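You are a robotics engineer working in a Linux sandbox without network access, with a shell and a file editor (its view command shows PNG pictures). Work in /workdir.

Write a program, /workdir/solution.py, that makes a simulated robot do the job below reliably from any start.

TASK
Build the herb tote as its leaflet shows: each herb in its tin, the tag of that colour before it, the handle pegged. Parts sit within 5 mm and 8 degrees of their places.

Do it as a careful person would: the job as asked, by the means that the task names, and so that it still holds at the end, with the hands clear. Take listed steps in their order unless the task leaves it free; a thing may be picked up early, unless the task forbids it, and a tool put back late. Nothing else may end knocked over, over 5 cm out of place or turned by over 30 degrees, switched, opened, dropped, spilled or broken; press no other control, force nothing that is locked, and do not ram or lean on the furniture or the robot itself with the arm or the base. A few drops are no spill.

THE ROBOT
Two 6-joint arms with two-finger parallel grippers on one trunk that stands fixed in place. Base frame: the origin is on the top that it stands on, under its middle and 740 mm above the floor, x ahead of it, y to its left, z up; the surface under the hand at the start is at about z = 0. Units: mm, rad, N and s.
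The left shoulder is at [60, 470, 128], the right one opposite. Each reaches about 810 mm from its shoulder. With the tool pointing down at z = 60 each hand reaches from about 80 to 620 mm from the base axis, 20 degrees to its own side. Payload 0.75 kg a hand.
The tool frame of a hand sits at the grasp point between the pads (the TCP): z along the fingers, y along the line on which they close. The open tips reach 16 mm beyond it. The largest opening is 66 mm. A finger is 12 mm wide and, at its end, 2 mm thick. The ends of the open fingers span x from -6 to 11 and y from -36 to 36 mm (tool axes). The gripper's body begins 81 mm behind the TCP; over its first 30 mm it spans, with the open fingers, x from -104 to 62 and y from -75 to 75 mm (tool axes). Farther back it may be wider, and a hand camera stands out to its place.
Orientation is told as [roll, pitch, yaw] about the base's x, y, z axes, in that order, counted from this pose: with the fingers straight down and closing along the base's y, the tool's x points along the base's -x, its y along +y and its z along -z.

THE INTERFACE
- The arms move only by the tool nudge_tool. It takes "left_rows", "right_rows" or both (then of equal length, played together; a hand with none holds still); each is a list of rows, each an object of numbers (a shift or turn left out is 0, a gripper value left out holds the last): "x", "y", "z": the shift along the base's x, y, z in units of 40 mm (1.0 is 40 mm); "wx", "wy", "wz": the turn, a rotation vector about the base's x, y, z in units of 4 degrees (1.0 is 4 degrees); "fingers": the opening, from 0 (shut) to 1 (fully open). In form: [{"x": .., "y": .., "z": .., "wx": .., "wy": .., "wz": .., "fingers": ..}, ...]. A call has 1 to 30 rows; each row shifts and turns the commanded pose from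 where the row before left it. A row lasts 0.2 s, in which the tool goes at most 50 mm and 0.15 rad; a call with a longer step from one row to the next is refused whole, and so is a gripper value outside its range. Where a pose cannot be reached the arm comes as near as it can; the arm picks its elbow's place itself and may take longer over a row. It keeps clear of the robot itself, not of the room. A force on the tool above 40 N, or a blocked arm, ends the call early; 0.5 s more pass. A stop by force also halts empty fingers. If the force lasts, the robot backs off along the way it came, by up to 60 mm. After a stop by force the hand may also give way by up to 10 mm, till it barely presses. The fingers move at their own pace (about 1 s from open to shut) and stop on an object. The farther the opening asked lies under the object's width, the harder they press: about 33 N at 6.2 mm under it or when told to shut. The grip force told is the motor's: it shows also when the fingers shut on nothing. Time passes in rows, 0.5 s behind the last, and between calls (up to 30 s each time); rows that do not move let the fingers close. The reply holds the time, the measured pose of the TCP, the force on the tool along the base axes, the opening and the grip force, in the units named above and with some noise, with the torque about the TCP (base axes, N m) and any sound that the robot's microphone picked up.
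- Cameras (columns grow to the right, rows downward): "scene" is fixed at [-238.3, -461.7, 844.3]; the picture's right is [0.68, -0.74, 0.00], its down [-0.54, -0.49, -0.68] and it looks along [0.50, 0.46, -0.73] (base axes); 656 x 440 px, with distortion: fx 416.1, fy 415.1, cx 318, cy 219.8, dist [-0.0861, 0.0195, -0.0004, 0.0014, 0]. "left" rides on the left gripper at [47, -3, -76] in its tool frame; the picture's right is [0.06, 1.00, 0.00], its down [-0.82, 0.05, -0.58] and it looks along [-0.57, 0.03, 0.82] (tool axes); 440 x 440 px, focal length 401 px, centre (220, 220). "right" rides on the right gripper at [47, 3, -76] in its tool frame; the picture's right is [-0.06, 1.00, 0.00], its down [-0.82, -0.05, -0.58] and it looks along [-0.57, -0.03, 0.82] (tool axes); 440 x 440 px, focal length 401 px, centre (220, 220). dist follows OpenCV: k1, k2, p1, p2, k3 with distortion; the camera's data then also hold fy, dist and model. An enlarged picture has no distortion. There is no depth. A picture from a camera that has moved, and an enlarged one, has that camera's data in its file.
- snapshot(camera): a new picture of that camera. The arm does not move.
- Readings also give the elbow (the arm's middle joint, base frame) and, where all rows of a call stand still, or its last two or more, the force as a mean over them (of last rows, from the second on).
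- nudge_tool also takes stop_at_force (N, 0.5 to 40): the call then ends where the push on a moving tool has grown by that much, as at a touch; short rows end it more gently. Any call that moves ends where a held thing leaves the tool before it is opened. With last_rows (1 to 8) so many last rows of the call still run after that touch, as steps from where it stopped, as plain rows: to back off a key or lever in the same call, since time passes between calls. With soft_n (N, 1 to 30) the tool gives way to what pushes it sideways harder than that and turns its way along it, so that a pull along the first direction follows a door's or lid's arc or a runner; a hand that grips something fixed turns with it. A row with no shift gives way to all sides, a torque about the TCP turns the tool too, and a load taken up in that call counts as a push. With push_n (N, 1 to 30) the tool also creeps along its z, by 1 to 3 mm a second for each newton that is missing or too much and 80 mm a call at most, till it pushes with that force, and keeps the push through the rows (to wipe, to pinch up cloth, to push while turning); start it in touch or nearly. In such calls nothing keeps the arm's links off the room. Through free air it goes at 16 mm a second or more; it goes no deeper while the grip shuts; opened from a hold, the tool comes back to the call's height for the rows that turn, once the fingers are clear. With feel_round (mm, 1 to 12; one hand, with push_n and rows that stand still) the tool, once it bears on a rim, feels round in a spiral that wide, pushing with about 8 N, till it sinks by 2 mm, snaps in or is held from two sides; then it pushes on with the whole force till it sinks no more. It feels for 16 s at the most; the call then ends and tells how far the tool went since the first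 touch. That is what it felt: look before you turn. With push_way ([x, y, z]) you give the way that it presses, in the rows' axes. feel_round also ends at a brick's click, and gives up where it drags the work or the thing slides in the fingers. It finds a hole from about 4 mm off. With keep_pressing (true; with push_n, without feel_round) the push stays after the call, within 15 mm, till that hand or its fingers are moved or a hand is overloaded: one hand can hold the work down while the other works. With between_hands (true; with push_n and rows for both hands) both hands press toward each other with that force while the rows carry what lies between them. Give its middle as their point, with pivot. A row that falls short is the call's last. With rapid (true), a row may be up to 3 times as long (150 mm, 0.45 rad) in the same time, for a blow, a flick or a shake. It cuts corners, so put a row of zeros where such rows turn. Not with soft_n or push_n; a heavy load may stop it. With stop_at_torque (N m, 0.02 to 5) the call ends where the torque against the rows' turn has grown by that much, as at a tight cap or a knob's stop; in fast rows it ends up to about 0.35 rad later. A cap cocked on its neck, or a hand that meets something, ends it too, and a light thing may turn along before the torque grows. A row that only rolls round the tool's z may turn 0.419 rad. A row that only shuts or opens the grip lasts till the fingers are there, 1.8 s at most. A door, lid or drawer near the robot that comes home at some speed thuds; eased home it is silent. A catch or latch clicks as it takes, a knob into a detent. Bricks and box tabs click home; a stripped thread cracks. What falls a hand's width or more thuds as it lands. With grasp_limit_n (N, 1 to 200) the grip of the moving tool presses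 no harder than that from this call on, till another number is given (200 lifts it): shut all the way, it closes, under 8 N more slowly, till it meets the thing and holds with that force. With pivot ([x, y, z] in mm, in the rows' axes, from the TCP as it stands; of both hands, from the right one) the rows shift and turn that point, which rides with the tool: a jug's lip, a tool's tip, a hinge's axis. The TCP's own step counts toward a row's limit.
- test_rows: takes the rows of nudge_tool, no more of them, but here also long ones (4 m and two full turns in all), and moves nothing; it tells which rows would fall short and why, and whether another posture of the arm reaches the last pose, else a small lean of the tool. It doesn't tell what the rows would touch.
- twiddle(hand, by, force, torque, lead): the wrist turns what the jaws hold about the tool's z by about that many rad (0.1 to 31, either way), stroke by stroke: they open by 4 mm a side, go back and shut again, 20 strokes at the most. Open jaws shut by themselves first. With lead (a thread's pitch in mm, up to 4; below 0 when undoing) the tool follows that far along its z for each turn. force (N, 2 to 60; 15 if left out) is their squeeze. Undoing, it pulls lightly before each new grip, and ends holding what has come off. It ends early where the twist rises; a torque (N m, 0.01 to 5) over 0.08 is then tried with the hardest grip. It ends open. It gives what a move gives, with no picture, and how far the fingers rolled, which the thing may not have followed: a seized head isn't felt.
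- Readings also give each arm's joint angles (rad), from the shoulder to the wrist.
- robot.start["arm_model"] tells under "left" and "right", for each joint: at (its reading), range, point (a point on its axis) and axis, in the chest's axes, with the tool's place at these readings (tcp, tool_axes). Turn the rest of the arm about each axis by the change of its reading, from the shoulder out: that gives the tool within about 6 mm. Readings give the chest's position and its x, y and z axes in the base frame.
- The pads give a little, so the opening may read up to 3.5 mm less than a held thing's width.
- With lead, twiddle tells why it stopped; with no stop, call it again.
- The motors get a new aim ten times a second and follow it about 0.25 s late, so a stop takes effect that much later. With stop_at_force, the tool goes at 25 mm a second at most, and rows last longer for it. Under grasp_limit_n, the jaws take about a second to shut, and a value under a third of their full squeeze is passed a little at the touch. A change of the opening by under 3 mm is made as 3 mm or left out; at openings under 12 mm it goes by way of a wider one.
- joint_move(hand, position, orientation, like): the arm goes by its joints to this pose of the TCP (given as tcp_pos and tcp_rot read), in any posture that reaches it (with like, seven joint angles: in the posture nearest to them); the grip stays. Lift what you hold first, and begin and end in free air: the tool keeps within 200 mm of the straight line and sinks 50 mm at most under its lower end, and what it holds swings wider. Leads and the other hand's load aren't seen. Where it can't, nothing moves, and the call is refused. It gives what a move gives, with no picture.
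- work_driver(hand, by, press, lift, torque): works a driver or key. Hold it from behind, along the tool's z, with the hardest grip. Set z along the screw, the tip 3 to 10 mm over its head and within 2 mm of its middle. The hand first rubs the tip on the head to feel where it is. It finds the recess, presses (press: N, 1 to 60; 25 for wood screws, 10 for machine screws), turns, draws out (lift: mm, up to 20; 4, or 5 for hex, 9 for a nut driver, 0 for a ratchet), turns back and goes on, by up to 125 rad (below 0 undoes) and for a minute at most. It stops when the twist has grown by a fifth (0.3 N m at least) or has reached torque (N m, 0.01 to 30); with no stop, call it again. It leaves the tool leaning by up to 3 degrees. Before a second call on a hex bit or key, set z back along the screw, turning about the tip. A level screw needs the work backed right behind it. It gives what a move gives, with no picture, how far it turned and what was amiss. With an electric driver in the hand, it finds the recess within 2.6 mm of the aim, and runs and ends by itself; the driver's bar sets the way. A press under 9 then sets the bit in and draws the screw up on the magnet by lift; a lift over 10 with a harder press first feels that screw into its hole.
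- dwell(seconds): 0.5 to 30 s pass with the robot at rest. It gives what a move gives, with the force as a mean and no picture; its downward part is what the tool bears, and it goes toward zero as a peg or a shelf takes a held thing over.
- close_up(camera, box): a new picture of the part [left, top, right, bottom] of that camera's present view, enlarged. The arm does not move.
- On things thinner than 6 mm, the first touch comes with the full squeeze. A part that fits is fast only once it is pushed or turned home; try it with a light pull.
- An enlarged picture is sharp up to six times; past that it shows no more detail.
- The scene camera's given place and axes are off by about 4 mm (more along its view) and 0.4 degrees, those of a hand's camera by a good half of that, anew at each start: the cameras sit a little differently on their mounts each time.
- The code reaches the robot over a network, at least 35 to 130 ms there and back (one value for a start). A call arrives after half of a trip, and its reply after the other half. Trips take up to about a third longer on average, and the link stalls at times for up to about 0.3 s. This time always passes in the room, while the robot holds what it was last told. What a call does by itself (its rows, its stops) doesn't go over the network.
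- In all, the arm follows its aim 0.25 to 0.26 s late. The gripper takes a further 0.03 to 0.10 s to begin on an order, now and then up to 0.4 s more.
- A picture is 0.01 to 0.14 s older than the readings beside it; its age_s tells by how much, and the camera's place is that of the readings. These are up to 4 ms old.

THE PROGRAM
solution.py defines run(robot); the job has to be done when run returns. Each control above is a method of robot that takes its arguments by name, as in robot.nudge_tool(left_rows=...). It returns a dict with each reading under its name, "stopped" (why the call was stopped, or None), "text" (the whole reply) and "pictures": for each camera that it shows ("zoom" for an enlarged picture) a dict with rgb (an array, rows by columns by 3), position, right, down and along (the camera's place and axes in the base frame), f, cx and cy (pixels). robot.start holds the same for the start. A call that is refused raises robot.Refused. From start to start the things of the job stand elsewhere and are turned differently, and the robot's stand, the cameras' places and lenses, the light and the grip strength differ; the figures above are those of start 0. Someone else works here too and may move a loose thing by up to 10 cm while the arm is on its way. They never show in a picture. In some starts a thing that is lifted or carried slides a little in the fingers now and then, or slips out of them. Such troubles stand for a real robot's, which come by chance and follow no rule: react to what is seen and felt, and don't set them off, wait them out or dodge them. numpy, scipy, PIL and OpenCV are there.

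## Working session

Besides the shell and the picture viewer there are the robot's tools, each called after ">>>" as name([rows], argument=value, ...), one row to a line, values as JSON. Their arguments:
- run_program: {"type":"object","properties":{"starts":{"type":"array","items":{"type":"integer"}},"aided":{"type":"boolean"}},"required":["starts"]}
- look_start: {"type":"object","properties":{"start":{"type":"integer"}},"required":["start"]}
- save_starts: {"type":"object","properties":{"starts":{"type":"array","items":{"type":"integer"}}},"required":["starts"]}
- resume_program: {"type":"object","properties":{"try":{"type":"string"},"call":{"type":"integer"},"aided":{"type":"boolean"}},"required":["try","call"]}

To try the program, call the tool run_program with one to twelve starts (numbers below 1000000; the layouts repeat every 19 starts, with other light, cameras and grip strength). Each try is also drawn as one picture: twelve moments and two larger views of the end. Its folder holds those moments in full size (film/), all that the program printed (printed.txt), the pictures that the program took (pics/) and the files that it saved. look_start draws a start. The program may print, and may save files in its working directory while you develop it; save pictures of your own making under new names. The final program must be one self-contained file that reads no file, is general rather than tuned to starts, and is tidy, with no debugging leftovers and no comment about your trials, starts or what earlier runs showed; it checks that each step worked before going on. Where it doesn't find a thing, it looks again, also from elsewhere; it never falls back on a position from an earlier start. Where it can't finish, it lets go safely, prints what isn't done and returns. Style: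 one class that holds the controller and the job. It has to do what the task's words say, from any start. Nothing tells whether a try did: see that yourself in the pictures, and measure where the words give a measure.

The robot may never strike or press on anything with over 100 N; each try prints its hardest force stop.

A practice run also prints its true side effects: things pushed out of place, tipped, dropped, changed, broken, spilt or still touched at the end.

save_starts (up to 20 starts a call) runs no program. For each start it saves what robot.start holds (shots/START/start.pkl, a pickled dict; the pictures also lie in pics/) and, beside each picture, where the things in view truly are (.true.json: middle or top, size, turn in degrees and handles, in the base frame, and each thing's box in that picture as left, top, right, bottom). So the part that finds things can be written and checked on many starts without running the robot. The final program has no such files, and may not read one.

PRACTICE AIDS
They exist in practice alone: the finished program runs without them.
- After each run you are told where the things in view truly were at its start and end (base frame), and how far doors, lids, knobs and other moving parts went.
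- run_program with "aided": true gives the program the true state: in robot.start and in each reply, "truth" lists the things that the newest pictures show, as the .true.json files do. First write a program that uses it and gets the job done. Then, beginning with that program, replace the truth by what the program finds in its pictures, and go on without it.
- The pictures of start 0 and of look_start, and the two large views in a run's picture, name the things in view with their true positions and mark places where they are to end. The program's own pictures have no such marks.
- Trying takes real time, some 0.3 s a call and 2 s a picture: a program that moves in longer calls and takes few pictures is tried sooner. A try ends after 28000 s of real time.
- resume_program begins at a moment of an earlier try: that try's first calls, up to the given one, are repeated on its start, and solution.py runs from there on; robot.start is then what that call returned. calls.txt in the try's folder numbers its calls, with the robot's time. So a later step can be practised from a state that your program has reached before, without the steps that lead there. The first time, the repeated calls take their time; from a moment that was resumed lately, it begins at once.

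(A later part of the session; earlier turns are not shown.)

```bash
cd /workdir; cat src/00_head.py src/18_grasps.py src/19_places.py; cat dev/fd.py; ls runs/028_start28/*.pkl
```

```text
"""Builds the herb tote with two arms, from camera pictures and joint readings.

Lengths are in mm and angles in rad. Poses are 4 x 4 matrices in the base frame.
"""
import functools
import itertools
from types import SimpleNamespace as Record

import cv2
import numpy as np
from scipy.ndimage import map_coordinates
from scipy.spatial import ConvexHull
from scipy.spatial.transform import Rotation

HANDS = ("left", "right")
OTHER = {"left": "right", "right": "left"}
SIDE = {"left": 1.0, "right": -1.0}
X, Y, Z = np.eye(3)

SHOULDER = {hand: np.array([60.0, 470.0 * SIDE[hand], 128.0]) for hand in HANDS}
UPPER_ARM, FOREARM, HAND_LENGTH = np.array([59.55, 0.0, 300.0]), 300.0, 199.8
JOINT_LOW = np.array([-2.6, -1.6, 0.42, -2.98, 0.16, -2.98])
JOINT_HIGH = np.array([2.6, 1.18, 2.85, 2.98, 2.15, 2.98])
FULL_OPENING, TIP = 66.0, 17.0
SWING = np.array([400, 400, 320, 110, 200, 50])  # about how many mm a radian of each joint moves the hand

# A soft joint rests SAG * load behind its aim, give or take PLAY + PLAY_GAIN * |load|.
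SAG = np.array([0.0, -2.6, -2.4, -11.0, -7.0, 0.0]) * 1e-3
PLAY = np.array([2.3, 3.8, 4.5, 2.8, 3.0, 2.8]) * 1e-3
PLAY_GAIN = np.array([0.0, 1.4, 0.4, 0.0, 0.0, 0.0]) * 1e-3

REST = {hand: np.array([0.3 * SIDE[hand], -0.5, 1.6, 0.0, 1.7, 0.0]) for hand in HANDS}
# Where the left camera goes to survey its half of the table (x, y, z), and the spot that it faces (x, y).
SURVEY = np.array([(200, 560, 430, 480, 380), (230, 420, 430, 330, 650), (180, 330, 430, 430, 80),
                   (380, 100, 420, 380, 420), (330, 60, 430, 400, 20), (130, 60, 420, 140, 0),
                   (130, 220, 430, 130, 200), (300, 260, 450, 300, 260), (470, 300, 440, 600, 280),
                   (480, 470, 430, 620, 500), (420, 420, 450, 180, 340), (330, 480, 450, 330, 480),
                   (400, 660, 430, 470, 680), (170, 640, 430, 180, 640), (290, 230, 400, 70, 300)], float)
AIM_DOUBT = 0.002  # how far a camera's aim may still be off after calibration
LEAFLET_ZONE, LEAFLET_FACING = np.array([590.0, 70.0, 130.0]), np.array([-0.866, 0.0, 0.5])


def require(condition, trouble):
    if not condition:
        raise RuntimeError(trouble)


def unit(v):
    return v / np.maximum(np.linalg.norm(v, axis=-1, keepdims=True), 1e-12)


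def joined(records):
    return Record(**{key: np.concatenate([vars(record)[key] for record in records]) for key in vars(records[0])})


def chosen_rows(record, rows):
    return Record(**{key: value[rows] for key, value in vars(record).items()})


def skew(v):
    x, y, z = np.moveaxis(np.asarray(v, float), -1, 0)
    zero = np.zeros_like(x)
    return np.stack([zero, -z, y, z, zero, -x, -y, x, zero], -1).reshape(x.shape + (3, 3))


def spin(vector):
    """The rotation matrices of rotation vectors."""
    angle = np.maximum(np.linalg.norm(vector, axis=-1), 1e-12)[..., None, None]
    cross = skew(vector) / angle
    return np.eye(3) + np.sin(angle) * cross + (1 - np.cos(angle)) * cross @ cross


def about(axis, angle):
    return spin(np.multiply.outer(angle, axis))


def spin_of(rotation):
    return Rotation.from_matrix(rotation).as_rotvec()


def pose(position=(0, 0, 0), rotation=np.eye(3)):
    position = np.asarray(position, float)
    result = np.zeros(np.broadcast_shapes(position.shape[:-1], rotation.shape[:-2]) + (4, 4))
    result[..., :3, :3], result[..., :3, 3], result[..., 3, 3] = rotation, position, 1
    return result


def inverse(frame):
    back = np.swapaxes(frame[..., :3, :3], -1, -2)
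    return pose(-(back @ frame[..., :3, 3:])[..., 0], back)


def apply(frame, points):
    return points @ np.swapaxes(frame[..., :3, :3], -1, -2) + (
        frame[:3, 3] if frame.ndim == 2 else frame[..., None, :3, 3])


def moved(frame, step):
    """A pose shifted by step[:3] and turned about its own origin by step[3:], in base axes."""
    return pose(frame[..., :3, 3] + step[..., :3], spin(step[..., 3:]) @ frame[..., :3, :3])


def step_between(start, end):
    turn = spin_of(end[..., :3, :3] @ np.swapaxes(start[..., :3, :3], -1, -2))
    return np.concatenate([end[..., :3, 3] - start[..., :3, 3], turn], -1)




# -------------------------------------------------------------------- the ways to hold a part

def pinch(points, axis, width, bite, cost=0.0, round_one=False):
    """Tool poses, in a part's frame, that close along an axis on these points, the tips `bite` beyond them."""
    side = np.cross(axis, Z if axis[2] == 0 else X)
    turns = about(axis, np.radians(np.arange(0, 360, 15 if round_one else 10))) @ np.c_[side, axis, np.cross(side, axis)]
    turns = about(Z, np.radians(np.arange(0, 360, 15)))[:, None] @ turns if round_one else [turns, turns * [-1, -1, 1]]
    tools = np.vstack([pose(point, np.reshape(turns, (-1, 3, 3))) @ pose((-2.5, 0, bite - TIP)) for point in points])
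    return Record(tool=tools, width=np.full(len(tools), float(width)), cost=np.full(len(tools), cost))


def skewed(frame, skew):
    """A part's pose, rolled about its length and raised enough for the lower finger to stay off the table."""
    return pose(16 * abs(skew) * Z) @ frame @ pose(rotation=about(X, skew))


def hand_balls(opening, load=None):
    """The gripper, and the dots of what it carries, as balls in the tool's frame."""
    fingers = FINGER_DOTS + opening / 2 * Y
    dots = np.vstack([fingers, fingers * [1, -1, 1]] + ([] if load is None else [load]))
    return np.vstack([np.c_[dots, np.zeros(len(dots))], HAND_BALLS + [0, 0, 0, 2]])


def hand_solids(tool, opening):
    fingers = [tool @ pose(side * min(opening, FULL_OPENING) / 2 * Y, np.diag([1, side, 1])) for side in (1, -1)]
    return ([(None, tool, solid) for link, solid in ARM_SOLIDS if link == 5]
            + [(None, finger, solid) for finger in fingers for solid in FINGER])


def hand_gaps(world, tools, openings, enough=12.0):
    """The least distance of the gripper from a world, for each tool pose with its opening."""
    result = np.zeros(len(tools))
    for opening in np.unique(openings):
        balls, chosen = hand_balls(min(opening, FULL_OPENING)), openings == opening
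        result[chosen] = gaps(world, apply(tools[chosen], balls[:, :3]), balls[:, 3], enough)
    return result


@functools.cache
def grasps_of(kind):
    """All grasps of a part that the gripper can take without touching it elsewhere.

    On their way the fingers have to clear a span, over a depth: more than the width where leaves are in between.
    """
    grasps = joined(PINCHES[kind.split()[-1]])
    grasps.span = np.maximum(grasps.width, 50.0 * (kind in HERBS))
    grasps.depth = np.full(len(grasps.width), 50.0 * (kind in HERBS))
    for back, wider, least in ((0, 1, -1), (0, 10, 1.5), (3, 10, 1.5), (8, 10, 1.5), (20, 10, 1.5), (STANDOFF, 66, 4)):
        gap = hand_gaps(SHAPES[kind].bulk, grasps.tool @ pose(-back * Z), grasps.span + wider, 5)
        grasps = chosen_rows(grasps, gap > least)
    return grasps


STANDOFF, RETREAT, LIFT, HOVER = 55.0, 45.0, 40.0, 14.0
PLAYS, RELEASE = (16.0, 8.0), 6.0  # how much wider than a part the fingers open to take it, and to let it go
LEAVES_GIVE, GRAZE = 4.0, 3.0  # how far a potted herb yields to a hand that brushes it, and anything to a bold one
SKEW = 0.2  # the handle rolls into line with fingers that come at it so much askew
HANDOVER, SETBACK, STOPOVER, LONG_LEVER = 4.0, 5.0, 10.0, 15.0  # costs, against those of postures and narrow gaps
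PINCHES = {
    "holder": [pinch([8 * Z], X, 8.8, 5), pinch([(x, 0, 8) for x in (-64, 64)], X, 8.8, 5, 3)],
    "board": [pinch([211 * Z], X, 12, 7, 0.5), pinch([165 * Z], X, 12, 12), pinch([120 * Z], X, 12, 8, 0.5),
              pinch([202 * Z], Y, 42, 9, 1), pinch([202 * Z], Y, 42, 3.5, 4), pinch([160 * Z], Y, 48.2, 3.5, 4),
              pinch([120 * Z], Y, 57.4, 3.5, 4), pinch([12 * Z, (0, -46, 38), (0, 46, 38)], X, 12, 7, 4)],
    "tin": [pinch([68 * Z, 50 * Z], Y, 52, 9, round_one=True), pinch([25 * Z], Y, 52, 9, 1, True)],
    "slat": [pinch([(x, 0, 30)], Y, 8, bite, abs(x) / 20 + (11 - bite) / 2.2) for x in (-64, -8, 0, 8, 64) for bite in (4, 7, 11)]
            + [pinch([(x, 0, 17)], Z, 34, 2, 4 + abs(x) / 50) for x in (-165, -120, -70, 0, 70, 120, 165)]
            + [pinch([(x, 0, 4) for x in (-120, 0, 120)] + box((-166, -120, 120, 166), (0,), (27,)).tolist(), Y, 8, 7, 7)],
    "handle": [pinch([(x, 0, 0)], axis, width, 6 - (abs(x) > 100), abs(x) / 30)
               for x in (-176, -125, -70, -35, 0, 35, 70, 125, 176) for axis, width in ((Y, 18), (Z, 14))],
    "peg": [pinch([33 * Z], Y, 14, 6, round_one=True), pinch([34.5 * Z], Y, 14, 4, 1, True), pinch([26 * Z], Y, 14, 5, 1, True),
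            pinch([12 * Z], Y, 6.9, 5, 2, True), pinch([30 * Z], Y, 14, 2.5, 6, True)],
    "tag": [pinch([(0, -1.5, z) for z in (-12, 0, 12)], X, 44, 6), pinch([(0, -1.5, 13.5), (0, -1.5, -14)], Y, 3, 4.5, 1),
            pinch([(x, -1.5, z) for x in (-17, 17) for z in (-8, 11)], Y, 3, 4, 2),
            pinch([(x, -1.5, 0) for x in (-13, 0, 13)], Z, 38, 6, 0.5), pinch([(0, 11, -2)], X, 24, 5, 1)]}
PINCHES.update(dict.fromkeys(HERBS, [pinch([67 * Z], Y, 43.5, 7, round_one=True), pinch([56 * Z], Y, 43, 8, 0.5, True),
                                     pinch([28 * Z], Y, 41, 8, 1, True)]))
GRIP = {"tin": 20, **dict.fromkeys(HERBS, 13)}  # the squeeze in N for what is soft


# -------------------------------------------------------------------- the leaflet

def stage(spots, mouths, end, hover, back=Z, start=np.eye(4), board=None):
    """A straight push, against the direction `back`, of a part whose spots have to fit into openings.

    Distances count from the pose `start`: the part waits at `hover`, meets an opening at each mouth and stops at `end`.
    An opening in an end board gives way, as that board can lean.
    """
    return Record(spots=np.array(spots, float), mouths=mouths, end=end, hover=hover, back=back, start=start, board=board)


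def way_in(stages, cost=0.0):
    moves = [each.start @ pose(distance * each.back) for each in stages
             for distance in (each.hover, each.mouths[0], (each.mouths[0] + each.end) / 2, each.end)]
    return Record(stages=stages, moves=np.array([pose(35 * Z) @ moves[0]] + moves), cost=cost)


def lowering(spots, mouths, drops):
    """The ways of a part that goes straight down and may be let go at any of these heights."""
    return [way_in([stage(spots, mouths, drop, mouths[0] + HOVER)], 0.15 * (drop - drops[0])) for drop in drops]


def threading(end):
    """The handle goes slanted over one board into the other's hole, is levelled, and is drawn back into the first."""
    hole = pose((end * SLOT_X, 0, 1.25))
    slanted = hole @ pose(rotation=about(Y, end * SLANT)) @ pose(-end * SLOT_X * X)
    return way_in([stage([end * 182 * X], (38.5,), -50, 50, -end * X, slanted, BOARDS[end > 0]),
                   stage([-end * 182 * X, end * 100 * X], (38.5,), 0, 50, end * X, pose(1.25 * Z), BOARDS[end < 0])])


def fitting(base, at, play, turns, ways, feature=(0, 0, 0)):
    """Where a part belongs: at a spot of its base, or midway between the same feature of two bases.

    It has so much play there, and looks the same after any of the turns.
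    """
    return Record(base=base, at=np.array(at, float), play=play, turns=pose(rotation=turns), ways=ways,
                  feature=np.array(feature, float))


SLANT, STROKES = 0.125, (9, -9, 8, -7, 4, -2, 0)  # how the handle is tilted to thread it, and worked to centre it
PEG_HOLES = np.outer((-PEG_X, PEG_X), X)
ONE_WAY, TWO_WAYS, ANY_WAY = (about(Z, np.arange(count) * 2 * np.pi / count) for count in (1, 2, 24))
BOARDS, SLATS, PEGS = ((kind + " 1", kind + " 2") for kind in ("board", "slat", "peg"))
TINS, TAGS = (tuple(colour + kind for colour in COLOURS) for kind in (" tin", " tag"))
STEPS = (("holder",), BOARDS, TINS, HERBS, SLATS, TAGS, ("handle", PEGS[0], "handle", PEGS[1]))
PLACES = {"holder": fitting(("floor",), DECK * Z, 1, TWO_WAYS, lowering(box((-120, 120), (-41, 41), (0,)), (22,), (0, 3)))}
for name, x in zip(BOARDS, (-SLOT_X, SLOT_X)):
    PLACES[name] = fitting(("floor",), (x, 0, DECK), 0.5, TWO_WAYS, lowering([-25 * Y, 25 * Y], (22,), (0,)))
for name, x in zip(TINS, TIN_X):
    PLACES[name] = fitting(("holder",), x * X, 1.5, ANY_WAY, lowering([0 * Z], (16,), (0, 6)))
for name, tin in zip(HERBS, TINS):
    PLACES[name] = fitting((tin,), 4 * Z, 1.5, ANY_WAY, lowering([0 * Z], (76,), (20, 26, 34, 44)))
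for name, y in zip(SLATS, (SLAT_Y, -SLAT_Y)):
    PLACES[name] = fitting(BOARDS, -12 * Z, 0.5, TWO_WAYS,
                           lowering([(x, 0, 8) for x in (-SLOT_X, SLOT_X)], (32.5, 20.5), (0, 8, 14)), (0, y, NOTCH_Z))
for name, x in zip(TAGS, TIN_X):
    PLACES[name] = fitting(("slat 2",), (x, -5.25, 32.2), 1.2, ONE_WAY, lowering([(0, 5, -10)], (21, 13), (0, 5)))
PLACES["handle"] = fitting(BOARDS, -1.25 * Z, 0.8, np.vstack([TWO_WAYS, TWO_WAYS @ about(X, np.pi)]),
                           [threading(-1), threading(1)], HOLE_Z * Z)
for name, x in zip(PEGS, (-PEG_X, PEG_X)):
    PLACES[name] = fitting(("handle",), (x, 0, -15), 0.6, ANY_WAY, lowering([0 * Z], (22,), (0, 5, 10, 14)))
SEARCH_ORDER = BOARDS + SLATS + ("holder", "handle", "stand", "rack", "rail") + TINS + HERBS + TAGS + PEGS
"""Offline replays of dumped measurements."""
import sys, pickle, glob, os, json, copy
sys.path.insert(0, '/workdir/dev')
import tote; from tote import *
sys.modules['solution'] = tote
np.set_printoptions(precision=1, suppress=True, linewidth=200)
class U(pickle.Unpickler):
    def find_class(s, m, n):
        try: return super().find_class(m, n)
        except Exception: return getattr(tote, n)
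def load(path):
    state, names, views = U(open(path, 'rb')).load()
    s = object.__new__(ToteBuilder); vars(s).update(state)
    for n, p in s.parts.items(): p.shape = SHAPES[kind_of(n)]
    for v in views: v.rgb = cv2.imdecode(v.rgb, 1)
    return s, names, views
def from_pics(s, run, calls):
    p = sorted(glob.glob(f'/workdir/runs/{run}/pics/*zoom.png'), key=lambda f: int(os.path.basename(f).split('_')[0]))
    c = [int(l.split()[0]) for l in open(f'/workdir/runs/{run}/calls.txt') if 'close_up' in l]
    m = dict(zip(c[-len(p):], p)); pics = []
    for call, cam in calls:
        j = json.load(open(m[call][:-3] + 'json')); j['rgb'] = cv2.imread(m[call])[..., ::-1]; pics.append((cam, j))
        if cam in HANDS: s.told[cam] = s.given_pose(j) @ inverse(s.given_mount[cam]); s.read[cam] = s.motors(cam, s.told[cam])
    return [s.view_of(cam, j) for cam, j in pics]
def overlay(s, r, path='/workdir/view/a.png'):
    ims = []
    for k, v in enumerate(r.views):
        sc = 440 / v.rgb.shape[0]; im = cv2.resize(v.rgb[..., ::-1], None, fx=sc, fy=sc); m = r.marks.view == k
        for p, a in zip((s.project(v, r.marks.points[m]) + .5) * sc, r.agreement[m]): cv2.circle(im, (int(p[0]), int(p[1])), 1, (0, 255, 0) if a > .3 else (0, 0, 255), -1)
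        ims.append(im)
    im = np.hstack(ims)
    if path: cv2.imwrite(path, im)
    return im
def ends(s, frame=None):
    e = apply(inverse(s.seat('handle')) @ (s.where('handle') if frame is None else frame), PEG_HOLES); return e[np.argsort(e[:, 0])]
runs/028_start28/ck_basil.pkl
runs/028_start28/ck_blue_tag.pkl
runs/028_start28/ck_blue_tin.pkl
runs/028_start28/ck_board_1.pkl
runs/028_start28/ck_board_2.pkl
runs/028_start28/ck_chives.pkl
runs/028_start28/ck_holder.pkl
runs/028_start28/ck_parsley.pkl
runs/028_start28/ck_pink_tag.pkl
runs/028_start28/ck_pink_tin.pkl
runs/028_start28/ck_sage.pkl
runs/028_start28/ck_slat_1.pkl
runs/028_start28/ck_slat_2.pkl
runs/028_start28/ck_stock.pkl
runs/028_start28/ck_white_tag.pkl
runs/028_start28/ck_white_tin.pkl
runs/028_start28/ck_yellow_tag.pkl
runs/028_start28/ck_yellow_tin.pkl
```

```bash
cd /workdir; cat src/60_handle.py src/70_job.py
```

```text
    # ---------------------------------------------------------------- taking and passing

    def approach(self, hand, tool):
        """Travels to a tool pose, with the other hand out of the way."""
        self.rest(OTHER[hand])
        require(any(self.travel(hand, self.solve(hand, tool)) for _ in range(2)), "no free way was found")

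    def advance(self, hand, goal, way):
        """Goes one way to a tool pose, in steps so short that a touch stays light. Tells how far it fell short."""
        short, before = (goal - self.tool(hand))[:3, 3] @ way, np.inf
        while 1 < short < before - 2:
            self.glide(hand, pose(-max(short - 8, 0) * way) @ goal, 6, learn=0)
            short, before = (goal - self.tool(hand))[:3, 3] @ way, short
        return short

    def grasp(self, name, hand, grasp):
        """Shuts a hand on a part, steering by its own camera. Draws back if that fails."""
        def tool_at(back):
            return skewed(self.where(name), skew) @ grasp.tool @ pose(-back * Z)

        play, skew = getattr(grasp, "play", PLAYS[0]), getattr(grasp, "skew", 0)
        opening, tips = min(grasp.span + play, FULL_OPENING), 12 * Z[None]
        start = tool_at(STANDOFF + grasp.depth)
        self.set_fingers(hand, min(opening, self.width[hand]))
        self.approach(hand, start)
        self.set_fingers(hand, opening)
        try:
            for back in np.linspace(STANDOFF + grasp.depth, 20, 3 if grasp.depth else 2):
                self.glide(hand, tool_at(back))
                self.settle(hand, tool_at(back), tips, 1.5, 3)
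                body, views = self.tracked(name), [self.look(hand)]
                self.fit([body], views)
                require(body.support > 0.35 if body.seen > 20
                        else body.support > 0.6 and body.seen > 8 or self.colour_fits(name, views), "it has moved")
                if body.support > 0.45 and body.seen > 12:
                    self.note(name, body.pose)
            self.settle(hand, tool_at(20), tips, 0.8, 4, tool_at(0)[:3, 2])
            require(self.advance(hand, tool_at(0), tool_at(0)[:3, 2]) < 7 and self.settle(hand, tool_at(0), tips, 1.0, 3) < 4,
                    "the fingers met something")
            self.set_fingers(hand, 0, GRIP.get(kind_of(name).split()[-1], 200))
            require(abs(self.width[hand] + 1 - grasp.width) < min(5, 0.5 * grasp.width + 0.5), "the fingers missed it")
        except RuntimeError:
            self.setbacks[hand].append(start @ pose((STANDOFF + grasp.depth) * Z))
            self.set_fingers(hand, opening)
            self.glide(hand, start)
            raise
        grip = inverse(self.tool(hand)) @ self.where(name) @ pose(rotation=about(X, skew))
        return Record(name=name, grip=grip, grasp=grasp, width=self.width[hand])

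    def let_go(self, hand):
        """Opens a hand, as wide as there is room, and draws it back."""
        hold = self.held[hand]
        if hold.name != "handle" or not self.is_threaded():
            self.relax(hand)
        self.parts[hold.name].pose = self.where(hold.name)
        openings = hold.grasp.span + RELEASE + np.array([10, 5, 0])
        room = hand_gaps(self.obstacles(hand), np.array([self.tool(hand)] * 3), openings)
        del self.held[hand]
        self.set_fingers(hand, openings[np.argmax(np.minimum(room, 5))])
        self.glide(hand, self.tool(hand) @ pose(-(RETREAT + hold.grasp.depth) * Z))

    def check_hold(self, hand):
        hold = self.held[hand]
        if self.width[hand] < max(hold.width - 6, 0.4 * hold.width):
            self.lose(hold.name)
            del self.held[hand]
            self.set_fingers(hand, hold.grasp.width)
            require(False, "it slipped out of the fingers")

    def pick(self, name, hand, grasp):
        self.held[hand] = self.grasp(name, hand, grasp)
        self.glide(hand, pose(LIFT * Z) @ self.tool(hand))
        self.check_hold(hand)

    def hand_over(self, name, taker, grasp, frame):
        giver = OTHER[taker]
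        self.approach(giver, frame @ inverse(self.held[giver].grip))
        self.check_hold(giver)
        require(self.measure([name], self.observe([name], self.middle(name)[None], 0.4)), "it was lost from sight")
        self.held[taker] = self.grasp(name, taker, grasp)
        self.let_go(giver)
        self.check_hold(taker)

    def carry(self, name, chain):
        """Picks a part up, unless it is held, and passes it on as planned. Gives the hand that has it in the end."""
        require(chain.cost < np.inf, "no way to hold it was found")
        hand, grasp = chain.steps[0]
        if hand not in self.held:
            self.pick(name, hand, grasp)
        for number, (hand, grasp) in enumerate(chain.steps[1:]):
            self.hand_over(name, hand, grasp, chain.meetings[number])
        return hand

    # ---------------------------------------------------------------- placing

    def best_placing(self, name, hand, goal):
        """The numbers of the way and the seat that suit a part as it sits in the fingers."""
        cost, (way, seat) = self.placings(hand, name, self.present_grasp(hand), goal)
        require(np.isfinite(cost[0]), "it sat badly in the fingers")
        return way[0], seat[0]

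    def set_down(self, name, chain):
        """Takes a part to a place on the table and stands it there, as level as it can be measured to be."""
        hand, goal = self.carry(name, chain), chain.goal
        for look in (True, False):
            way, seat = self.best_placing(name, hand, goal)
            tools = goal.ways[way].moves @ goal.seats[seat] @ inverse(self.held[hand].grip)
            self.approach(hand, tools[0])
            self.check_hold(hand)
            if look:
                self.measure([name], self.observe([name], self.middle(name)[None], 0.6))
        self.glide(hand, pose(8 * Z) @ tools[-1])
        self.advance(hand, tools[-1], -Z)
        self.let_go(hand)

    def set_aside(self, name):
        for self.bold in (False, True):
            chain = self.plan(name, self.parking(name, self.middle(name)))
            if chain.cost < 30:
                break
        self.set_down(name, chain)

    def fetch(self, name):
        """Gets a part into a hand that can put it in its place, by way of the table if that is easier. Gives the hand."""
        chain = self.next_leg(name)
        if not chain.final:
            self.set_down(name, chain)
            self.locate(name)
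            chain = self.plan(name, self.goal(name))
        return self.carry(name, chain)

    def put(self, name, hand):
        """Carries a part to its place in the tote, fits it in and lets go. Backs out if it will not go in."""
        place, hold = PLACES[name], self.held[hand]
        for _ in range(3):
            way, turn = self.best_placing(name, hand, self.goal(name))
            way, hold.grip = place.ways[way], hold.grip @ inverse(place.turns[turn])
            self.approach(hand, self.seat(name) @ way.moves[0] @ inverse(hold.grip))
            if self.line_up(name, hand, way.stages[0].spots, 1.0) < 8:
                break
        insert = self.thread if name == "handle" else self.insert
        for number, stage in enumerate(way.stages):
            try:
                require(any(insert(name, hand, stage, spread) for spread in (0.4, 0.6, 0.8, 1, 1.3, 1)),
                        "it would not go in")
            except RuntimeError:
                self.setbacks[hand].append(self.seat(name) @ way.moves[-1] @ inverse(hold.grip))
                for move in way.moves[4 * number + 1::-1]:
                    self.glide(hand, self.seat(name) @ move @ inverse(hold.grip), 10, learn=0)
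                raise
        if name == "handle":
            self.shuffle(hand)
        self.let_go(hand)
        if name != "handle":
            self.parts[name].pose = self.seat(name)

    def line_up(self, name, hand, spots, error, loose=0 * Z):
        """Measures a held part against its base, to so small an error. Tells how much they were off."""
        def offset():
            return inverse(self.seat(name)) @ self.where(name)

        self.check_hold(hand)
        before, names = offset(), [name, *PLACES[name].base]
        views = self.observe(names, apply(self.where(name), spots), error, loose)
        seen = self.measure(names + ["floor"], views)
        require(name in seen, "it was lost from sight")
        require(seen.intersection(names[1:]), "its place was lost from sight")
        return np.linalg.norm(step_between(before, offset()) * np.repeat([1, 60], 3))

    def insert(self, name, hand, stage, spread):
        """One try at lowering a part into its place: measures, pecks at each opening and pushes. Tells whether it went in."""
        place, hold = PLACES[name], self.held[hand]
        up, size = self.seat(name)[:3, 2], np.abs(stage.spots).max() + 30

        def tool_at(distance, aside=0 * Z, turn=0.0):
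            return pose(aside) @ self.seat(name) @ pose(distance * Z, about(Z, turn)) @ inverse(hold.grip)

        def shifts():
            """Where the part's spots are, from where they belong."""
            return apply(self.where(name), stage.spots) - apply(self.seat(name), stage.spots)

        def sideways():
            return np.cross(np.cross(up, shifts().mean(0)), up)

        def heights():
            """How far the part's spots have yet to go, as the cameras see it."""
            self.check_hold(hand)
            views = self.glance(self.surroundings(name, apply(self.where(name), stage.spots)))
            self.measure([name, *place.base, "floor"], views)
            return shifts() @ up

        for _ in range(3):
            self.glide(hand, tool_at(stage.hover))
            self.settle(hand, tool_at(stage.hover), apply(hold.grip, stage.spots), 2, 4, up)
            if self.line_up(name, hand, stage.spots, 0.15 + 0.25 * place.play, up) < 6:
                break
        aside = 0 * Z
        for mouth in stage.mouths:
            for peck in range(5):
                stray = spread * min(peck, 2) / 2 * self.random.normal(size=4)
                self.peck(hand, tool_at(mouth, aside + np.cross(up, stray[:3]), stray[3] / size),
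                          apply(hold.grip, stage.spots), up, 0.5 * place.play)
                if (shifts() @ up).mean() < mouth - 3.2 and self.advance(hand, tool_at(mouth - 5, sideways()), -up) < 2.5:
                    ahead = heights()
                    if ahead.max() < mouth - 2 and np.ptp(ahead) < 6:
                        aside = sideways() / 2
                        break
                    if len(ahead) > 2:
                        caught = np.linalg.lstsq(stage.spots, ahead - ahead.mean())[0]
                        aside = aside - 0.9 * self.seat(name)[:3, :3] @ unit(caught)
            else:
                return False
        for _ in range(3):
            short, ahead = self.advance(hand, tool_at(stage.end - 1, aside), -up), heights()
            if ahead.max() < stage.end + 2.5 or short > 4:
                break
        return ahead.max() < stage.end + 4

    def peck(self, hand, tool, spots, back, within):
        """Takes spots of a held part from just before to a little beyond where they are at a tool pose.

        Joints stick and slip, so where one of them alone moves the spots nearly that way, the others hold still.
        """
        q, spot = self.solve(hand, tool), apply(tool, spots.mean(0))
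        jacobian = self.jacobian(hand, q, spot)
        rates = back @ jacobian[:3]
        shares = np.abs(rates) / np.linalg.norm(jacobian.T * np.repeat([1, 80], 3), axis=1)
        alone = np.eye(6)[shares.argmax()] / rates[shares.argmax()]
        step = alone if shares.max() > 0.9 else np.linalg.solve(jacobian, np.r_[back, 0 * Z])
        gate = self.tool(hand, q + 4.5 * step)
        self.glide(hand, gate, 8)
        self.settle(hand, gate, spots, within, 9, unit(jacobian[:3] @ step))
        ahead = (apply(self.tool(hand), spots.mean(0)) - spot) @ back
        self.follow(hand, [self.joints(hand) - (ahead + 6.5) * step], 4, learn=0)

    # ---------------------------------------------------------------- the handle between its boards

    def lean(self, board):
        """How far an end board's hole is, along the tote, from where it would be upright."""
        return apply(inverse(self.seat("handle")) @ self.where(board), HOLE_Z * Z)[0] - PLACES[board].at[0]

    def thread(self, name, hand, stage, spread):
        """One try at getting an end of the handle through a board. Tells whether it went in.

        The board leans away from a touch, so the end creeps on in small circles till it can lean no farther.
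        """
        hold, mouth = self.held[hand], stage.mouths[0]
        back = (self.seat(name) @ stage.start)[:3, :3] @ stage.back

        def go(distance, within, aside=0 * Z):
            tool = pose(aside) @ self.seat(name) @ stage.start @ pose(distance * stage.back) @ inverse(hold.grip)
            self.glide(hand, tool, 7, learn=0)
            self.settle(hand, tool, apply(hold.grip, stage.spots), within, 3, back)
            return tool

        def depth():
            """How far the end has passed the board's face, as that leans now."""
            ahead = (apply(self.where(name), stage.spots[0]) - apply(self.seat(name) @ stage.start, stage.spots[0])) @ back
            return mouth + self.lean(stage.board) * (self.seat(name)[:3, 0] @ back) - ahead

        for _ in range(4):
            go(stage.hover, 1.0)
            if self.line_up(name, hand, stage.spots, 0.4) < 3:
                break
        for step, distance in enumerate(np.arange(stage.hover + depth() + 2.5, mouth - 10, -2.5)):
            go(distance, 0.6, min(0.5 * step, 1.5) * spread * about(back, 2.4 * step) @ unit(np.cross(back, Z)))
        for distance in (mouth - 12, *np.linspace(mouth - 22, stage.end, int((mouth - stage.end) / 25) + 1)):
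            self.advance(hand, go(distance, 1.2), -back)
            self.line_up(name, hand, stage.spots[:1], 1.0)
            if depth() < (mouth - distance) / 2 - 3.5:
                return False
        return True

    def handle_shift(self):
        return apply(inverse(self.seat("handle")), self.middle("handle"))[0]

    def peg_room(self):
        """The least gap that the head of a peg yet to go in will have to its board."""
        extras = [side * (self.handle_shift() - self.lean(board)) for side, board in zip((-1, 1), BOARDS)]
        return HEAD_GAP + min((extra for extra, peg in zip(extras, PEGS) if peg not in self.built), default=0)

    def is_threaded(self):
        ends = apply(inverse(self.seat("handle")) @ self.where("handle"), PEG_HOLES)
        return (np.abs(ends) < (195, 5, 6)).all()

    def shuffle(self, hand):
        """Works the threaded handle to and fro in ever shorter strokes, which leaves the boards upright and it centred."""
        def tool_at(shift):
            return self.seat("handle") @ pose((shift, 0, 1.25)) @ inverse(self.held[hand].grip)

        for _ in range(3):
            self.measure(["handle", *BOARDS, "floor"], self.observe(["handle", *BOARDS], self.key_spots("handle"), 0.5))
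            if abs(self.handle_shift()) < 1.2 and self.peg_room() > 1.7 and max(map(abs, map(self.lean, BOARDS))) < 3.5:
                break
            for shift in STROKES:
                self.glide(hand, tool_at(shift), 8, learn=0)
            self.settle(hand, tool_at(0), apply(self.held[hand].grip, PEG_HOLES), 1.0, 3)

    def even_out(self):
        """Takes hold of the threaded handle to centre it."""
        self.align("handle")
        strokes = Record(moves=pose(np.outer((-10, 10, 0), self.where("handle")[:3, 0])), cost=0)
        chain = self.plan("handle", Record(seats=self.where("handle")[None], costs=np.zeros(1), ways=[strokes]))
        require(chain.cost < np.inf, "no way to hold it was found")
        hand, grasp = chain.steps[0]
        self.held[hand] = self.grasp("handle", hand, grasp)
        self.shuffle(hand)
        self.let_go(hand)
        for peg in set(PEGS).intersection(self.built):
            self.parts[peg].pose = self.seat(peg)

    # ---------------------------------------------------------------- the job

    def take_stock(self):
        """Calibrates on the leaflet, then finds the parts and what else stands on the table."""
        self.rise()
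        leaflet = self.leaflet_pictures()
        if not self.calibrate(leaflet):
            leaflet += self.leaflet_pictures()
            require(self.calibrate(leaflet), "the leaflet was not found")
        views = self.table_pictures()
        self.learn_light(leaflet, views)
        if not self.find("floor", views):
            views += self.table_pictures(40)
            require(self.find("floor", views), "the tote's floor was not found")
        self.level(views)
        for again in (False, True):
            if again and not set(PLACES) <= set(self.parts):
                views += self.table_pictures(40)
            for name in [name for name in SEARCH_ORDER if name not in self.parts]:
                carried = {"stand": "board", "rack": "slat"}.get(name)
                spots = [self.middle(other) for other in self.parts if kind_of(other) == carried]
                self.find(name, views, np.mean(spots, 0) if spots else None, 50, again and name in PLACES)
        self.room = OUTSKIRTS + [self.leaflet, self.wall]
        self.room += self.strangers(views)

    def align(self, name):
        """Of the poses in which a part looks the same, takes the one that is nearest to its seat."""
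        frames = self.where(name) @ PLACES[name].turns
        self.note(name, frames[np.linalg.norm(step_between(frames, self.seat(name))[:, 3:], axis=1).argmin()])

    def misfit(self, name):
        """How far a part is from its place: the shift of its middle, and its turn."""
        self.align(name)
        model, away = self.parts[name].shape, inverse(self.seat(name)) @ self.where(name)
        turn = np.arccos(min(1, away[2, 2])) if len(model.outline) else np.linalg.norm(spin_of(away[:3, :3]))
        return np.linalg.norm(apply(away, model.middle) - model.middle), turn

    def fits(self, name):
        shift, turn = self.misfit(name)
        return shift < 3.8 and turn < 0.1 and (name != "handle" or self.peg_room() > 0.6)

    def is_home(self, name):
        names = [name, *PLACES[name].base]
        views = self.observe(names[name in HERBS:], self.key_spots(name), 0.5)
        if name in HERBS:
            return names[1] in self.measure(names[1:] + ["floor"], views) and self.fits(name) and self.colour_fits(name, views)
        return name in self.measure(names + ["floor"], views) and self.fits(name)

    def in_the_way(self, name):
        """The loose tags and pegs that lie on a part or where it belongs."""
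        corners = self.parts[name].shape.corners
        outline = convex(box(*np.c_[corners.min(0), corners.max(0)]))
        world = gather([(None, frame, outline) for frame in (self.where(name), self.seat(name))])
        return [other for other in TAGS + PEGS if other in self.parts and other not in self.built + [name]
                and gaps(world, apply(self.where(other), self.parts[other].shape.dots), 0) < 1]

    def clear_away(self, name):
        self.locate(name)
        self.set_aside(name)

    def install(self, name):
        """One try at getting a part into its place, from wherever it is."""
        if "place was lost" in self.troubles.pop(name, ""):
            self.locate("floor")
        if not self.holder_of(name):
            self.locate(name)
            for other in self.in_the_way(name) if name not in TAGS + PEGS else ():
                self.attempt(self.clear_away, other)
                self.empty_hands()
        if self.holder_of(name) or not self.fits(name):
            if name == "handle" and not self.holder_of(name) and self.is_threaded():
                self.even_out()
            else:
                self.put(name, self.fetch(name))
        self.built.append(name)
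        require(self.stays(name), "it did not come to rest in its place")

    def stays(self, name):
        """Looks whether a part that counts as built is in its place. If not, it no longer counts."""
        if not self.is_home(name):
            self.built.remove(name)
        return name in self.built

    def attempt(self, action, name):
        """Tells whether an action on a part went through, and notes the trouble if not."""
        try:
            action(name)
            return True
        except self.mishaps as trouble:
            self.troubles[name] = str(trouble)
            return False

    def empty_hands(self):
        """Sets down what the hands hold: on a free patch or, failing that, right where they are."""
        for hand in HANDS:
            if hand in self.held and not self.attempt(self.set_aside, self.held[hand].name):
                for holder in list(self.held):
                    self.advance(holder, pose(-400 * Z) @ self.tool(holder), -Z)
                    self.let_go(holder)

    def do_step(self, names):
        """Installs the parts of one step of the leaflet, giving each several turns. Tells whether all are in."""
        for name in names * 5:
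            if name not in self.built and set(PLACES[name].base) <= {"floor", *self.built}:
                if name == PEGS[0] and PEGS[1] not in self.built and set(PEGS) <= set(self.parts):
                    self.pair_up(PEGS)
                if not self.attempt(self.install, name) and (self.holder_of(name) or name not in self.parts):
                    self.attempt(self.install, name)
                self.empty_hands()
                if name in PEGS and not self.stays("handle"):
                    self.troubles["handle"] = "it has shifted"
        return all(name in self.built for name in names)

    def build(self):
        """Follows the leaflet, checks the parts that a later step may have knocked off, and tells what is not done."""
        try:
            self.take_stock()
            if all(self.do_step(names) for names in STEPS):
                self.do_step([name for name in TAGS + PEGS if not self.stays(name)])
            for hand in HANDS:
                self.rest(hand)
        except self.mishaps as trouble:
            print(f"The work was stopped: {trouble}.")
        for name in PLACES:
            if name not in self.built:
                print(f"Not in its place: {name} ({self.troubles.get(name, 'an earlier step is not done')}).")


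def run(robot):
    ToteBuilder(robot).build()
```

```bash
cd /workdir; cat src/55_track.py src/25_world.py
```

```text
    # ---------------------------------------------------------------- keeping track of the parts

    def glance(self, points):
        """Pictures of some points by all the cameras that face them as they stand."""
        return [view for view in (self.look_at(camera, points) for camera in self.mount) if view]

    def visit(self, hand, q, points):
        """The picture, if any, that an empty hand gets of some points from a posture."""
        if not self.travel(hand, q):
            return []
        self.set_fingers(hand, FULL_OPENING)
        return [view for view in [self.look_at(hand, points)] if view]

    def free_hands(self, spot):
        return sorted((hand for hand in HANDS if hand not in self.held), key=lambda hand: -SIDE[hand] * spot[1])

    def surroundings(self, name, spots):
        corners = apply(self.where(name), self.parts[name].shape.corners)
        corners = corners[np.linalg.norm(corners - spots[:, None], axis=-1).min(0) < 240]
        return np.vstack([corners] + [spot + box(*[(-40, 40)] * 3) for spot in spots])

    def insight(self, view, names, worlds, spots):
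        """How firmly a view fixes a part, or the first against the others, at each spot: inverse covariances."""
        firm = []
        for name, world in zip(names, worlds):
            points, _, across = self.edges_seen(self.parts[name].shape, self.where(name), view, world)
            weight = 1 / (1 + ((points - spots[:, None]) ** 2).sum(-1) / 45 ** 2)
            firm.append(np.einsum("sn,na,nb->sab", weight, across, across) + 1e-3 * np.eye(3))
        doubt = np.linalg.inv(firm[0]) + (np.linalg.inv(sum(firm[1:])) if firm[1:] else 0)
        return np.linalg.inv(doubt + 0.3 ** 2 * np.eye(3))

    def observe(self, names, spots, error, loose=0 * Z):
        """Pictures from as many places as it takes to measure a part, or one against others, with so small an error."""
        region, squash = self.surroundings(names[0], spots), np.eye(3) - 0.7 * np.outer(loose, loose)
        centre, near = (region.min(0) + region.max(0)) / 2, np.clip(1.15 * np.linalg.norm(np.ptp(region, axis=0)), 180, 400)

        def doubt(known):
            return np.sqrt(np.linalg.eigvalsh(squash @ np.linalg.inv(known) @ squash)[:, -1].mean())

        def gain(view):
            return self.insight(view, names, [self.blockers(view, [name]) for name in names], spots)

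        views = self.glance(region)
        known = sum(map(gain, views), np.tile(np.eye(3) / 9, (len(spots), 1, 1)))
        for hand in self.free_hands(centre):
            if doubt(known) < error:
                break
            postures, lens = self.vantages(hand, centre, near, near + 170)[:36], self.view_of(hand, self.lens[hand])
            worlds = [self.obstacles(hand, [name]) for name in names]
            gains = [self.insight(Record(**{**vars(lens), "pose": eye}), names, worlds, spots)
                     for eye in self.tool(hand, postures) @ self.mount[hand]]
            for _ in range(min(3, len(gains))):
                costs = [doubt(known + more) for more in gains] + 3e-5 * np.abs(postures - self.joints(hand)) @ SWING
                best = np.argmin(costs)
                if doubt(known) < error or doubt(known + gains[best]) > 0.95 * doubt(known):
                    break
                gains[best] = 0
                for view in self.visit(hand, postures[best], region):
                    views.append(view)
                    known = known + gain(view)
            if len(self.held) < 1 and doubt(known) > 2 * error:
                self.rest(hand)
            else:
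                break
        return views

    def tote_edges(self):
        """The floor's edges with those of the slats and tags, which tell better how far it has slid along itself."""
        edges = [SHAPES["floor"].edges]
        for name in set(SLATS + TAGS).intersection(self.built):
            frame, own = inverse(self.where("floor")) @ self.where(name), self.parts[name].shape.edges
            own = own[np.abs(own[:, 3]) < 0.5]
            edges.append(np.c_[apply(frame, own[:, :3]), own[:, 3:] @ frame[:3, :3].T])
        return np.vstack(edges)

    def tracked(self, name, leeway=1.0):
        """A part as a body to be fitted, with the doubt that goes with how it is held or rests."""
        hand, model = self.holder_of(name), self.parts[name].shape
        size = model.size.max()
        if hand:
            tool, lever = self.tool(hand), np.linalg.norm((self.load(hand) - 11 * Z)[:, ::2], axis=1).max()
            tilt = min(0.07, 3 / size + 0.005)
            body = self.body(name, self.where(name), np.array([2, 1.2, 2]), [tilt, min(0.15, 6 / lever), tilt])
            body.pivot, body.doubt = apply(tool, 11 * Z), np.kron(np.eye(2), tool[:3, :3]) @ body.doubt
        elif name in BOARDS and name in self.built:
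            body = self.body(name, self.where(name), 1.2, 0.008)
            body.pivot, hinge = body.pose[:3, 3], body.pose[:3, 1]
            body.doubt[3:, 3:] += 0.028 * np.outer(hinge, hinge)
        else:
            tilt = 2.5 / size if name != "floor" else 0.003
            body = self.body(name, self.where(name), 1.5, np.array([tilt, tilt, 2.5 / size]))
        if name == "handle" or hand and name in SLATS:
            body.doubt[:3, :3] += 3 * np.outer(body.pose[:3, 0], body.pose[:3, 0])
        if name == "floor" and (self.holder_of("handle") or "handle" in self.built):
            body.doubt[:3, :3] += 4 * np.outer(body.pose[:3, 0], body.pose[:3, 0])
            body.model = Record(**{**vars(model), "edges": self.tote_edges()})
        body.doubt *= leeway
        return body

    def note(self, name, frame, without=()):
        """Takes a measured pose for true. What is built moves with the floor."""
        hand = self.holder_of(name)
        if hand:
            self.held[hand].grip = inverse(self.tool(hand)) @ frame
        if name == "floor":
            for other in set(self.built) - set(without):
                self.parts[other].pose = frame @ inverse(self.where(name)) @ self.parts[other].pose
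        self.parts[name].pose = frame

    def measure(self, names, views):
        """Updates the poses of parts from pictures. Gives the names of those that the pictures bear out.

        A part that fits poorly is sought farther off, and a long one also further along itself.
        """
        def merit(body):
            prior = self.tracked(body.name)
            step = step_between(pose(prior.pivot), body.pose @ inverse(prior.pose) @ pose(prior.pivot))
            return body.seen * (body.support - 0.3) - 12 * np.log1p(np.sum(np.linalg.solve(prior.doubt, step) ** 2) / 5)

        def refitted(name, frame, leeway):
            body = self.tracked(name, leeway)
            body.pose = frame
            self.fit([body], result.views)
            return body

        bodies = [self.tracked(name) for name in dict.fromkeys(names)]
        result, changed = self.fit(bodies, views), False
        for k, body in enumerate(bodies if result else ()):
            for leeway in (2, 3.5):
                if bodies[k].support < 0.58 and body.seen > 12:
                    bodies[k] = max(bodies[k], refitted(body.name, self.where(body.name), leeway), key=merit)
            if body.name in SLATS + ("handle",) and body.seen > 12 and (k == 0 or body.name == "handle"):
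                slid = max((refitted(body.name, bodies[k].pose @ pose(shift * X), 0.8) for shift in (0, -12, -6, 6, 12)),
                           key=merit)
                if np.linalg.norm(slid.pose[:3, 3] - bodies[k].pose[:3, 3]) > 3.5:
                    bodies[k] = slid
            changed |= np.abs(apply(bodies[k].pose, body.model.corners) - apply(body.pose, body.model.corners)).max() > 1
            bodies[k].doubt = body.doubt / 2
        if changed:
            self.fit(bodies, views)
        good = {body.name: body.pose for body in bodies
                if body.support > 0.42 and body.seen > max(12, len(body.model.edges) / 11)}
        for name, frame in good.items():
            self.note(name, frame, good)
        return set(good)

    def colour_shares(self, name, views):
        """How much of a part shows its colour in pictures: where it should be, and a little aside in each direction."""
        model, shown = self.parts[name].shape, []
        points = apply(self.where(name), model.core) + 14 * unit(box(*[(0, -1, 1)] * 3))[:, None]
        for view in views:
            pixels = self.project(view, points).round().astype(int)
            seen = ((pixels >= 0) & (pixels < view.size)).all((0, 2))
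            seen[seen] = ~hidden(self.blockers(view, [name]), view.pose[:3, 3], points[0, seen], -2)
            shown.append(self.shows(view, model.colours)[pixels[:, seen, 1], pixels[:, seen, 0]])
        shown = np.hstack(shown)
        return shown.mean(1) if shown.shape[1] > 15 else None

    def colour_fits(self, name, views):
        shares = self.colour_shares(name, views)
        return shares is None or shares[0] > max(0.4, 0.7 * shares.max())

    def look_round(self, centre, radius, count):
        """Pictures of a patch of the table, from sides as unlike as can be."""
        region, near = centre + box((-radius, radius), (-radius, radius), (-20, 20)), np.clip(2.6 * radius, 180, 400)
        views, ways = [view for view in [self.look_at("scene", region)] if view], [-Z]
        for hand in self.free_hands(centre):
            if len(ways) <= count:
                self.rest(OTHER[hand])
                postures, world = self.vantages(hand, centre, near, near + 110), self.obstacles(hand)
                eyes = (self.tool(hand, postures) @ self.mount[hand])[:, :3, 3]
                clear = [not hidden(world, eye, centre[None] + 45 * unit(eye - centre))[0] for eye in eyes]
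                sides = unit(eyes - centre)
                fitness = np.where(clear & (sides[:, 2] > 0.4), 0.5 * sides[:, 2], -9) if len(eyes) else np.zeros(0)
                while len(ways) <= count and (fitness > 0).any():
                    best = np.argmax(fitness + np.linalg.norm(sides[:, None] - ways, axis=-1).min(1))
                    fitness[best], fresh = -9, self.visit(hand, postures[best], region)
                    views, ways = views + fresh, ways + [sides[best]] * len(fresh)
        return views

    def find(self, name, views, centre=None, radius=0, anyhow=False):
        """Searches pictures for a part: resting on the table, round a spot or all over, or else lying anyhow."""
        area = (TABLE_LOW, TABLE_HIGH) if centre is None else (centre[:2] - radius, centre[:2] + radius)
        found = [(self.search(name, views, area), 0.04), (anyhow and self.rummage(name, views), 0.1)]
        found = [body for body, least in found if body and body.support > 0.46 and body.merit > least]
        if found:
            body = max(found, key=lambda body: body.support)
            self.parts.setdefault(name, Record(shape=body.model, pose=body.pose))
            turned = name == "floor" and body.pose[:3, 0] @ self.where(name)[:3, 0] < 0
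            self.note(name, body.pose @ pose(rotation=TWO_WAYS[int(turned)]))
        return bool(found)

    def middle(self, name):
        return apply(self.where(name), self.parts[name].shape.middle)

    def key_spots(self, name):
        return apply(self.where(name), PEG_HOLES) if name == "handle" else self.middle(name)[None]

    def confirm(self, name, anyhow=False):
        """Takes a close look at a loose part. Tells whether it is about where it was thought to be."""
        centre = self.middle(name)
        if name in TAGS and (anyhow or centre[2] < 60):
            return self.find(name, self.look_round(centre, 40, 4), centre, 20, anyhow)
        return bool(self.measure([name], self.observe([name], self.key_spots(name), 0.45)))

    def review(self, centre, views):
        """Measures the loose things round a spot again, and takes the parts among them that are gone for fallen."""
        for name in [name for name in self.parts if name not in self.built + ["floor"] and not self.holder_of(name)]:
            near = np.linalg.norm((self.middle(name) - centre)[:2]) < 200
            if near and not self.measure([name], views) and name in PLACES and not self.colour_fits(name, views):
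                self.lose(name)

    def lose(self, name):
        self.fallen[name] = self.middle(name) * [1, 1, 0] + 20 * Z
        del self.parts[name]

    def locate(self, name):
        """Makes sure where a loose part lies now, and searches ever wider if it is gone."""
        if name in self.parts and self.confirm(name):
            return
        centre = self.middle(name) * [1, 1, 0] + 20 * Z if name in self.parts else self.fallen.get(name)
        views = [] if centre is None else self.look_round(centre, 130 + SHAPES[kind_of(name)].size.max() / 4, 6)
        if views and name not in self.parts:
            self.review(centre, views)
        if not (views and self.find(name, views, centre, 140, name != "floor")):
            views += self.table_pictures(40)
            require(self.find(name, views, anyhow=name != "floor"), "it was not found")
        for other in [other for other in self.fallen if other not in self.parts]:
            self.find(other, views, self.fallen[other], 140, True)
        self.confirm(name, True)
    # ---------------------------------------------------------------- the world as solids

    def arm_solids(self, hand, q=None, opening=None):
        frames = self.links(hand, self.joints(hand) if q is None else q)
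        return ([(hand, frames[link], solid) for link, solid in ARM_SOLIDS if link < 5]
                + hand_solids(frames[5], self.width[hand] if opening is None else opening))

    @staticmethod
    def fixed_solids():
        return ([("trunk", np.eye(4), solid) for solid in TRUNK]
                + [("foot", pose(SHOULDER[hand] * [1, 1, 0]), solid) for hand in HANDS for solid in FOOT])

    def part_solids(self, without=()):
        return [(name, self.where(name), solid) for name, part in self.parts.items()
                if name not in without for solid in part.shape.solids]

    def where(self, name):
        for hand, hold in self.held.items():
            if hold.name == name:
                return self.tool(hand) @ hold.grip
        return self.parts[name].pose

    def obstacles(self, hand, without=(), other_arm=True):
        """All that this arm has to keep clear of, apart from what it holds."""
        without = list(without) + ([self.held[hand].name] if hand in self.held else [])
        room = [("room", np.eye(4), solid) for solid in [TABLE] + self.room]
        return gather(self.part_solids(without) + self.fixed_solids() + room
                      + (self.arm_solids(OTHER[hand]) if other_arm else []))

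    def load(self, hand):
        hold = self.held.get(hand)
        return apply(hold.grip, self.parts[hold.name].shape.dots) if hold else None

    def clearance(self, hand, q, world, balls, enough=25.0):
        """The least gap of the arm, at each set of joint angles, to the world and to itself."""
        frames = self.links(hand, np.atleast_2d(q))
        near = apply(frames[5], balls[:, :3])
        arm = [(apply(frames[link], part[:, :3]), part[:, 3] + 4) for link, part in ARM_BALLS[2:] if link < 5]
        points = np.concatenate([near] + [at for at, _ in arm], 1)
        gap = gaps(world, points, np.concatenate([balls[:, 3]] + [radius for _, radius in arm]), enough)
        for link, length, radius in ((1, 300, 42), (2, 235, 30)):
            local = apply(inverse(frames[link]), near)
            local[..., 2] -= np.clip(local[..., 2], 0, length)
            gap = np.minimum(gap, 3 * ((np.linalg.norm(local, axis=-1) - balls[:, 3]).min(1) - radius + 4))
        return gap

    def route(self, hand, goal, world, balls):
        """Joint waypoints to a goal through free air, or None. Trees grow from both ends, ever closer to things."""
        reach = SWING + 0.6 * max(0.0, np.linalg.norm(balls[:, :3], axis=1).max() - 150)
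        ends = np.array([self.joints(hand), goal])
        at_ends, margin, lane = self.clearance(hand, ends, world, balls), 18.0, 0.0

        def free_share(a, b):
            """How much of each straight way between two postures is free."""
            a, b = np.broadcast_arrays(a, b)
            counts, done = np.ceil(np.abs(b - a) @ reach / 18 + 1e-6), np.zeros(len(a))
            rows = np.arange(len(a))
            while len(rows):
                shares = np.minimum((done[rows, None] + np.arange(1, 7)) / counts[rows, None], 1)
                q = (a[rows, None] + shares[..., None] * (b - a)[rows, None]).reshape(-1, 6)
                beyond = np.maximum(np.abs(q[:, None] - ends) @ reach - lane, 0)
                needed = np.minimum(margin, (at_ends - 1 + 0.08 * beyond).min(1))
                steps = (self.clearance(hand, q, world, balls, margin + 1) > needed).reshape(-1, 6).cumprod(1).sum(1)
                done[rows] += steps
                rows = rows[(steps == 6) & (done[rows] < counts[rows])]
            return np.minimum(done / counts, 1)

        def grow(tree, targets):
            """Extends a tree toward targets. Gives the new nodes' numbers and how far each got."""
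            near = np.linalg.norm((tree.nodes - targets[:, None]) * reach, axis=-1).argmin(1)
            shares = free_share(tree.nodes[near], targets)[:, None]
            tree.nodes = np.vstack([tree.nodes, tree.nodes[near] + shares * (targets - tree.nodes[near])])
            tree.parents += list(near)
            return np.arange(-len(targets), 0) + len(tree.nodes), shares[:, 0]

        def branch(tree, node):
            return [tree.nodes[node]] + (branch(tree, tree.parents[node]) if node else [])

        def shortened(path):
            path, kept = np.vstack([np.linspace(a, b, 3)[:2] for a, b in zip(path, path[1:])] + [path[-1]]), [0]
            while kept[-1] < len(path) - 1:
                whole = np.flatnonzero(free_share(path[kept[-1]], path[kept[-1] + 1:]) == 1)
                kept.append(kept[-1] + 1 + whole.max(initial=0))
            return path[kept]

        trees = [Record(nodes=end[None], parents=[0]) for end in ends]
        if free_share(ends[:1], ends[1:]) == 1:
            return ends[1:]
        for turn in range(90):
            tree, other = trees[turn % 2], trees[1 - turn % 2]
            margin, lane = np.clip(21 - turn / 3, 8, 18), np.clip(6 * turn - 20, 0, 70)
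            q = tree.nodes[self.random.integers(len(tree.nodes), size=30)]
            shifted = pose(self.random.normal(size=(15, 3)) * 45 + 35 * Z) @ self.tool(hand, q[:15]) @ pose(-15 * Z)
            shifted[:2] = pose(50 * Z) @ self.tool(hand, q[0]), self.tool(hand, q[1]) @ pose(-50 * Z)
            q = np.vstack([self.solve(hand, shifted), q[15:] + self.random.normal(size=(15, 6)) * 45 / np.maximum(reach, 130)])
            q = self.random.permutation(q[self.leeway(hand, q) > 0.03])[:16]
            fresh, shares = grow(tree, q)
            fresh = fresh[np.argsort(-shares)[:8]]
            met, shares = grow(other, tree.nodes[fresh])
            if (shares == 1).any():
                path = branch(tree, fresh[shares.argmax()])[::-1] + branch(other, met[shares.argmax()])[1:]
                return shortened(shortened(path[::2 * (turn % 2) - 1])[::-1])[1:]
        return None

    def travel(self, hand, goal):
        """Goes to a set of joint angles through free air, slower where it is tight. Tells whether it got there."""
        world, balls = self.obstacles(hand), hand_balls(self.width[hand], self.load(hand))
        path = self.route(hand, goal, world, balls)
        if path is None:
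            return False
        path = np.vstack([np.linspace(a, b, int(np.abs(b - a) @ SWING / 30) + 2)[1:]
                          for a, b in zip([self.joints(hand), *path], path)])
        gap = np.pad(self.clearance(hand, path, world, balls), 2, "edge")
        return self.follow(hand, path, np.clip(1.7 * np.min([gap[k:k + len(path)] for k in range(5)], 0), 14, 40))
```

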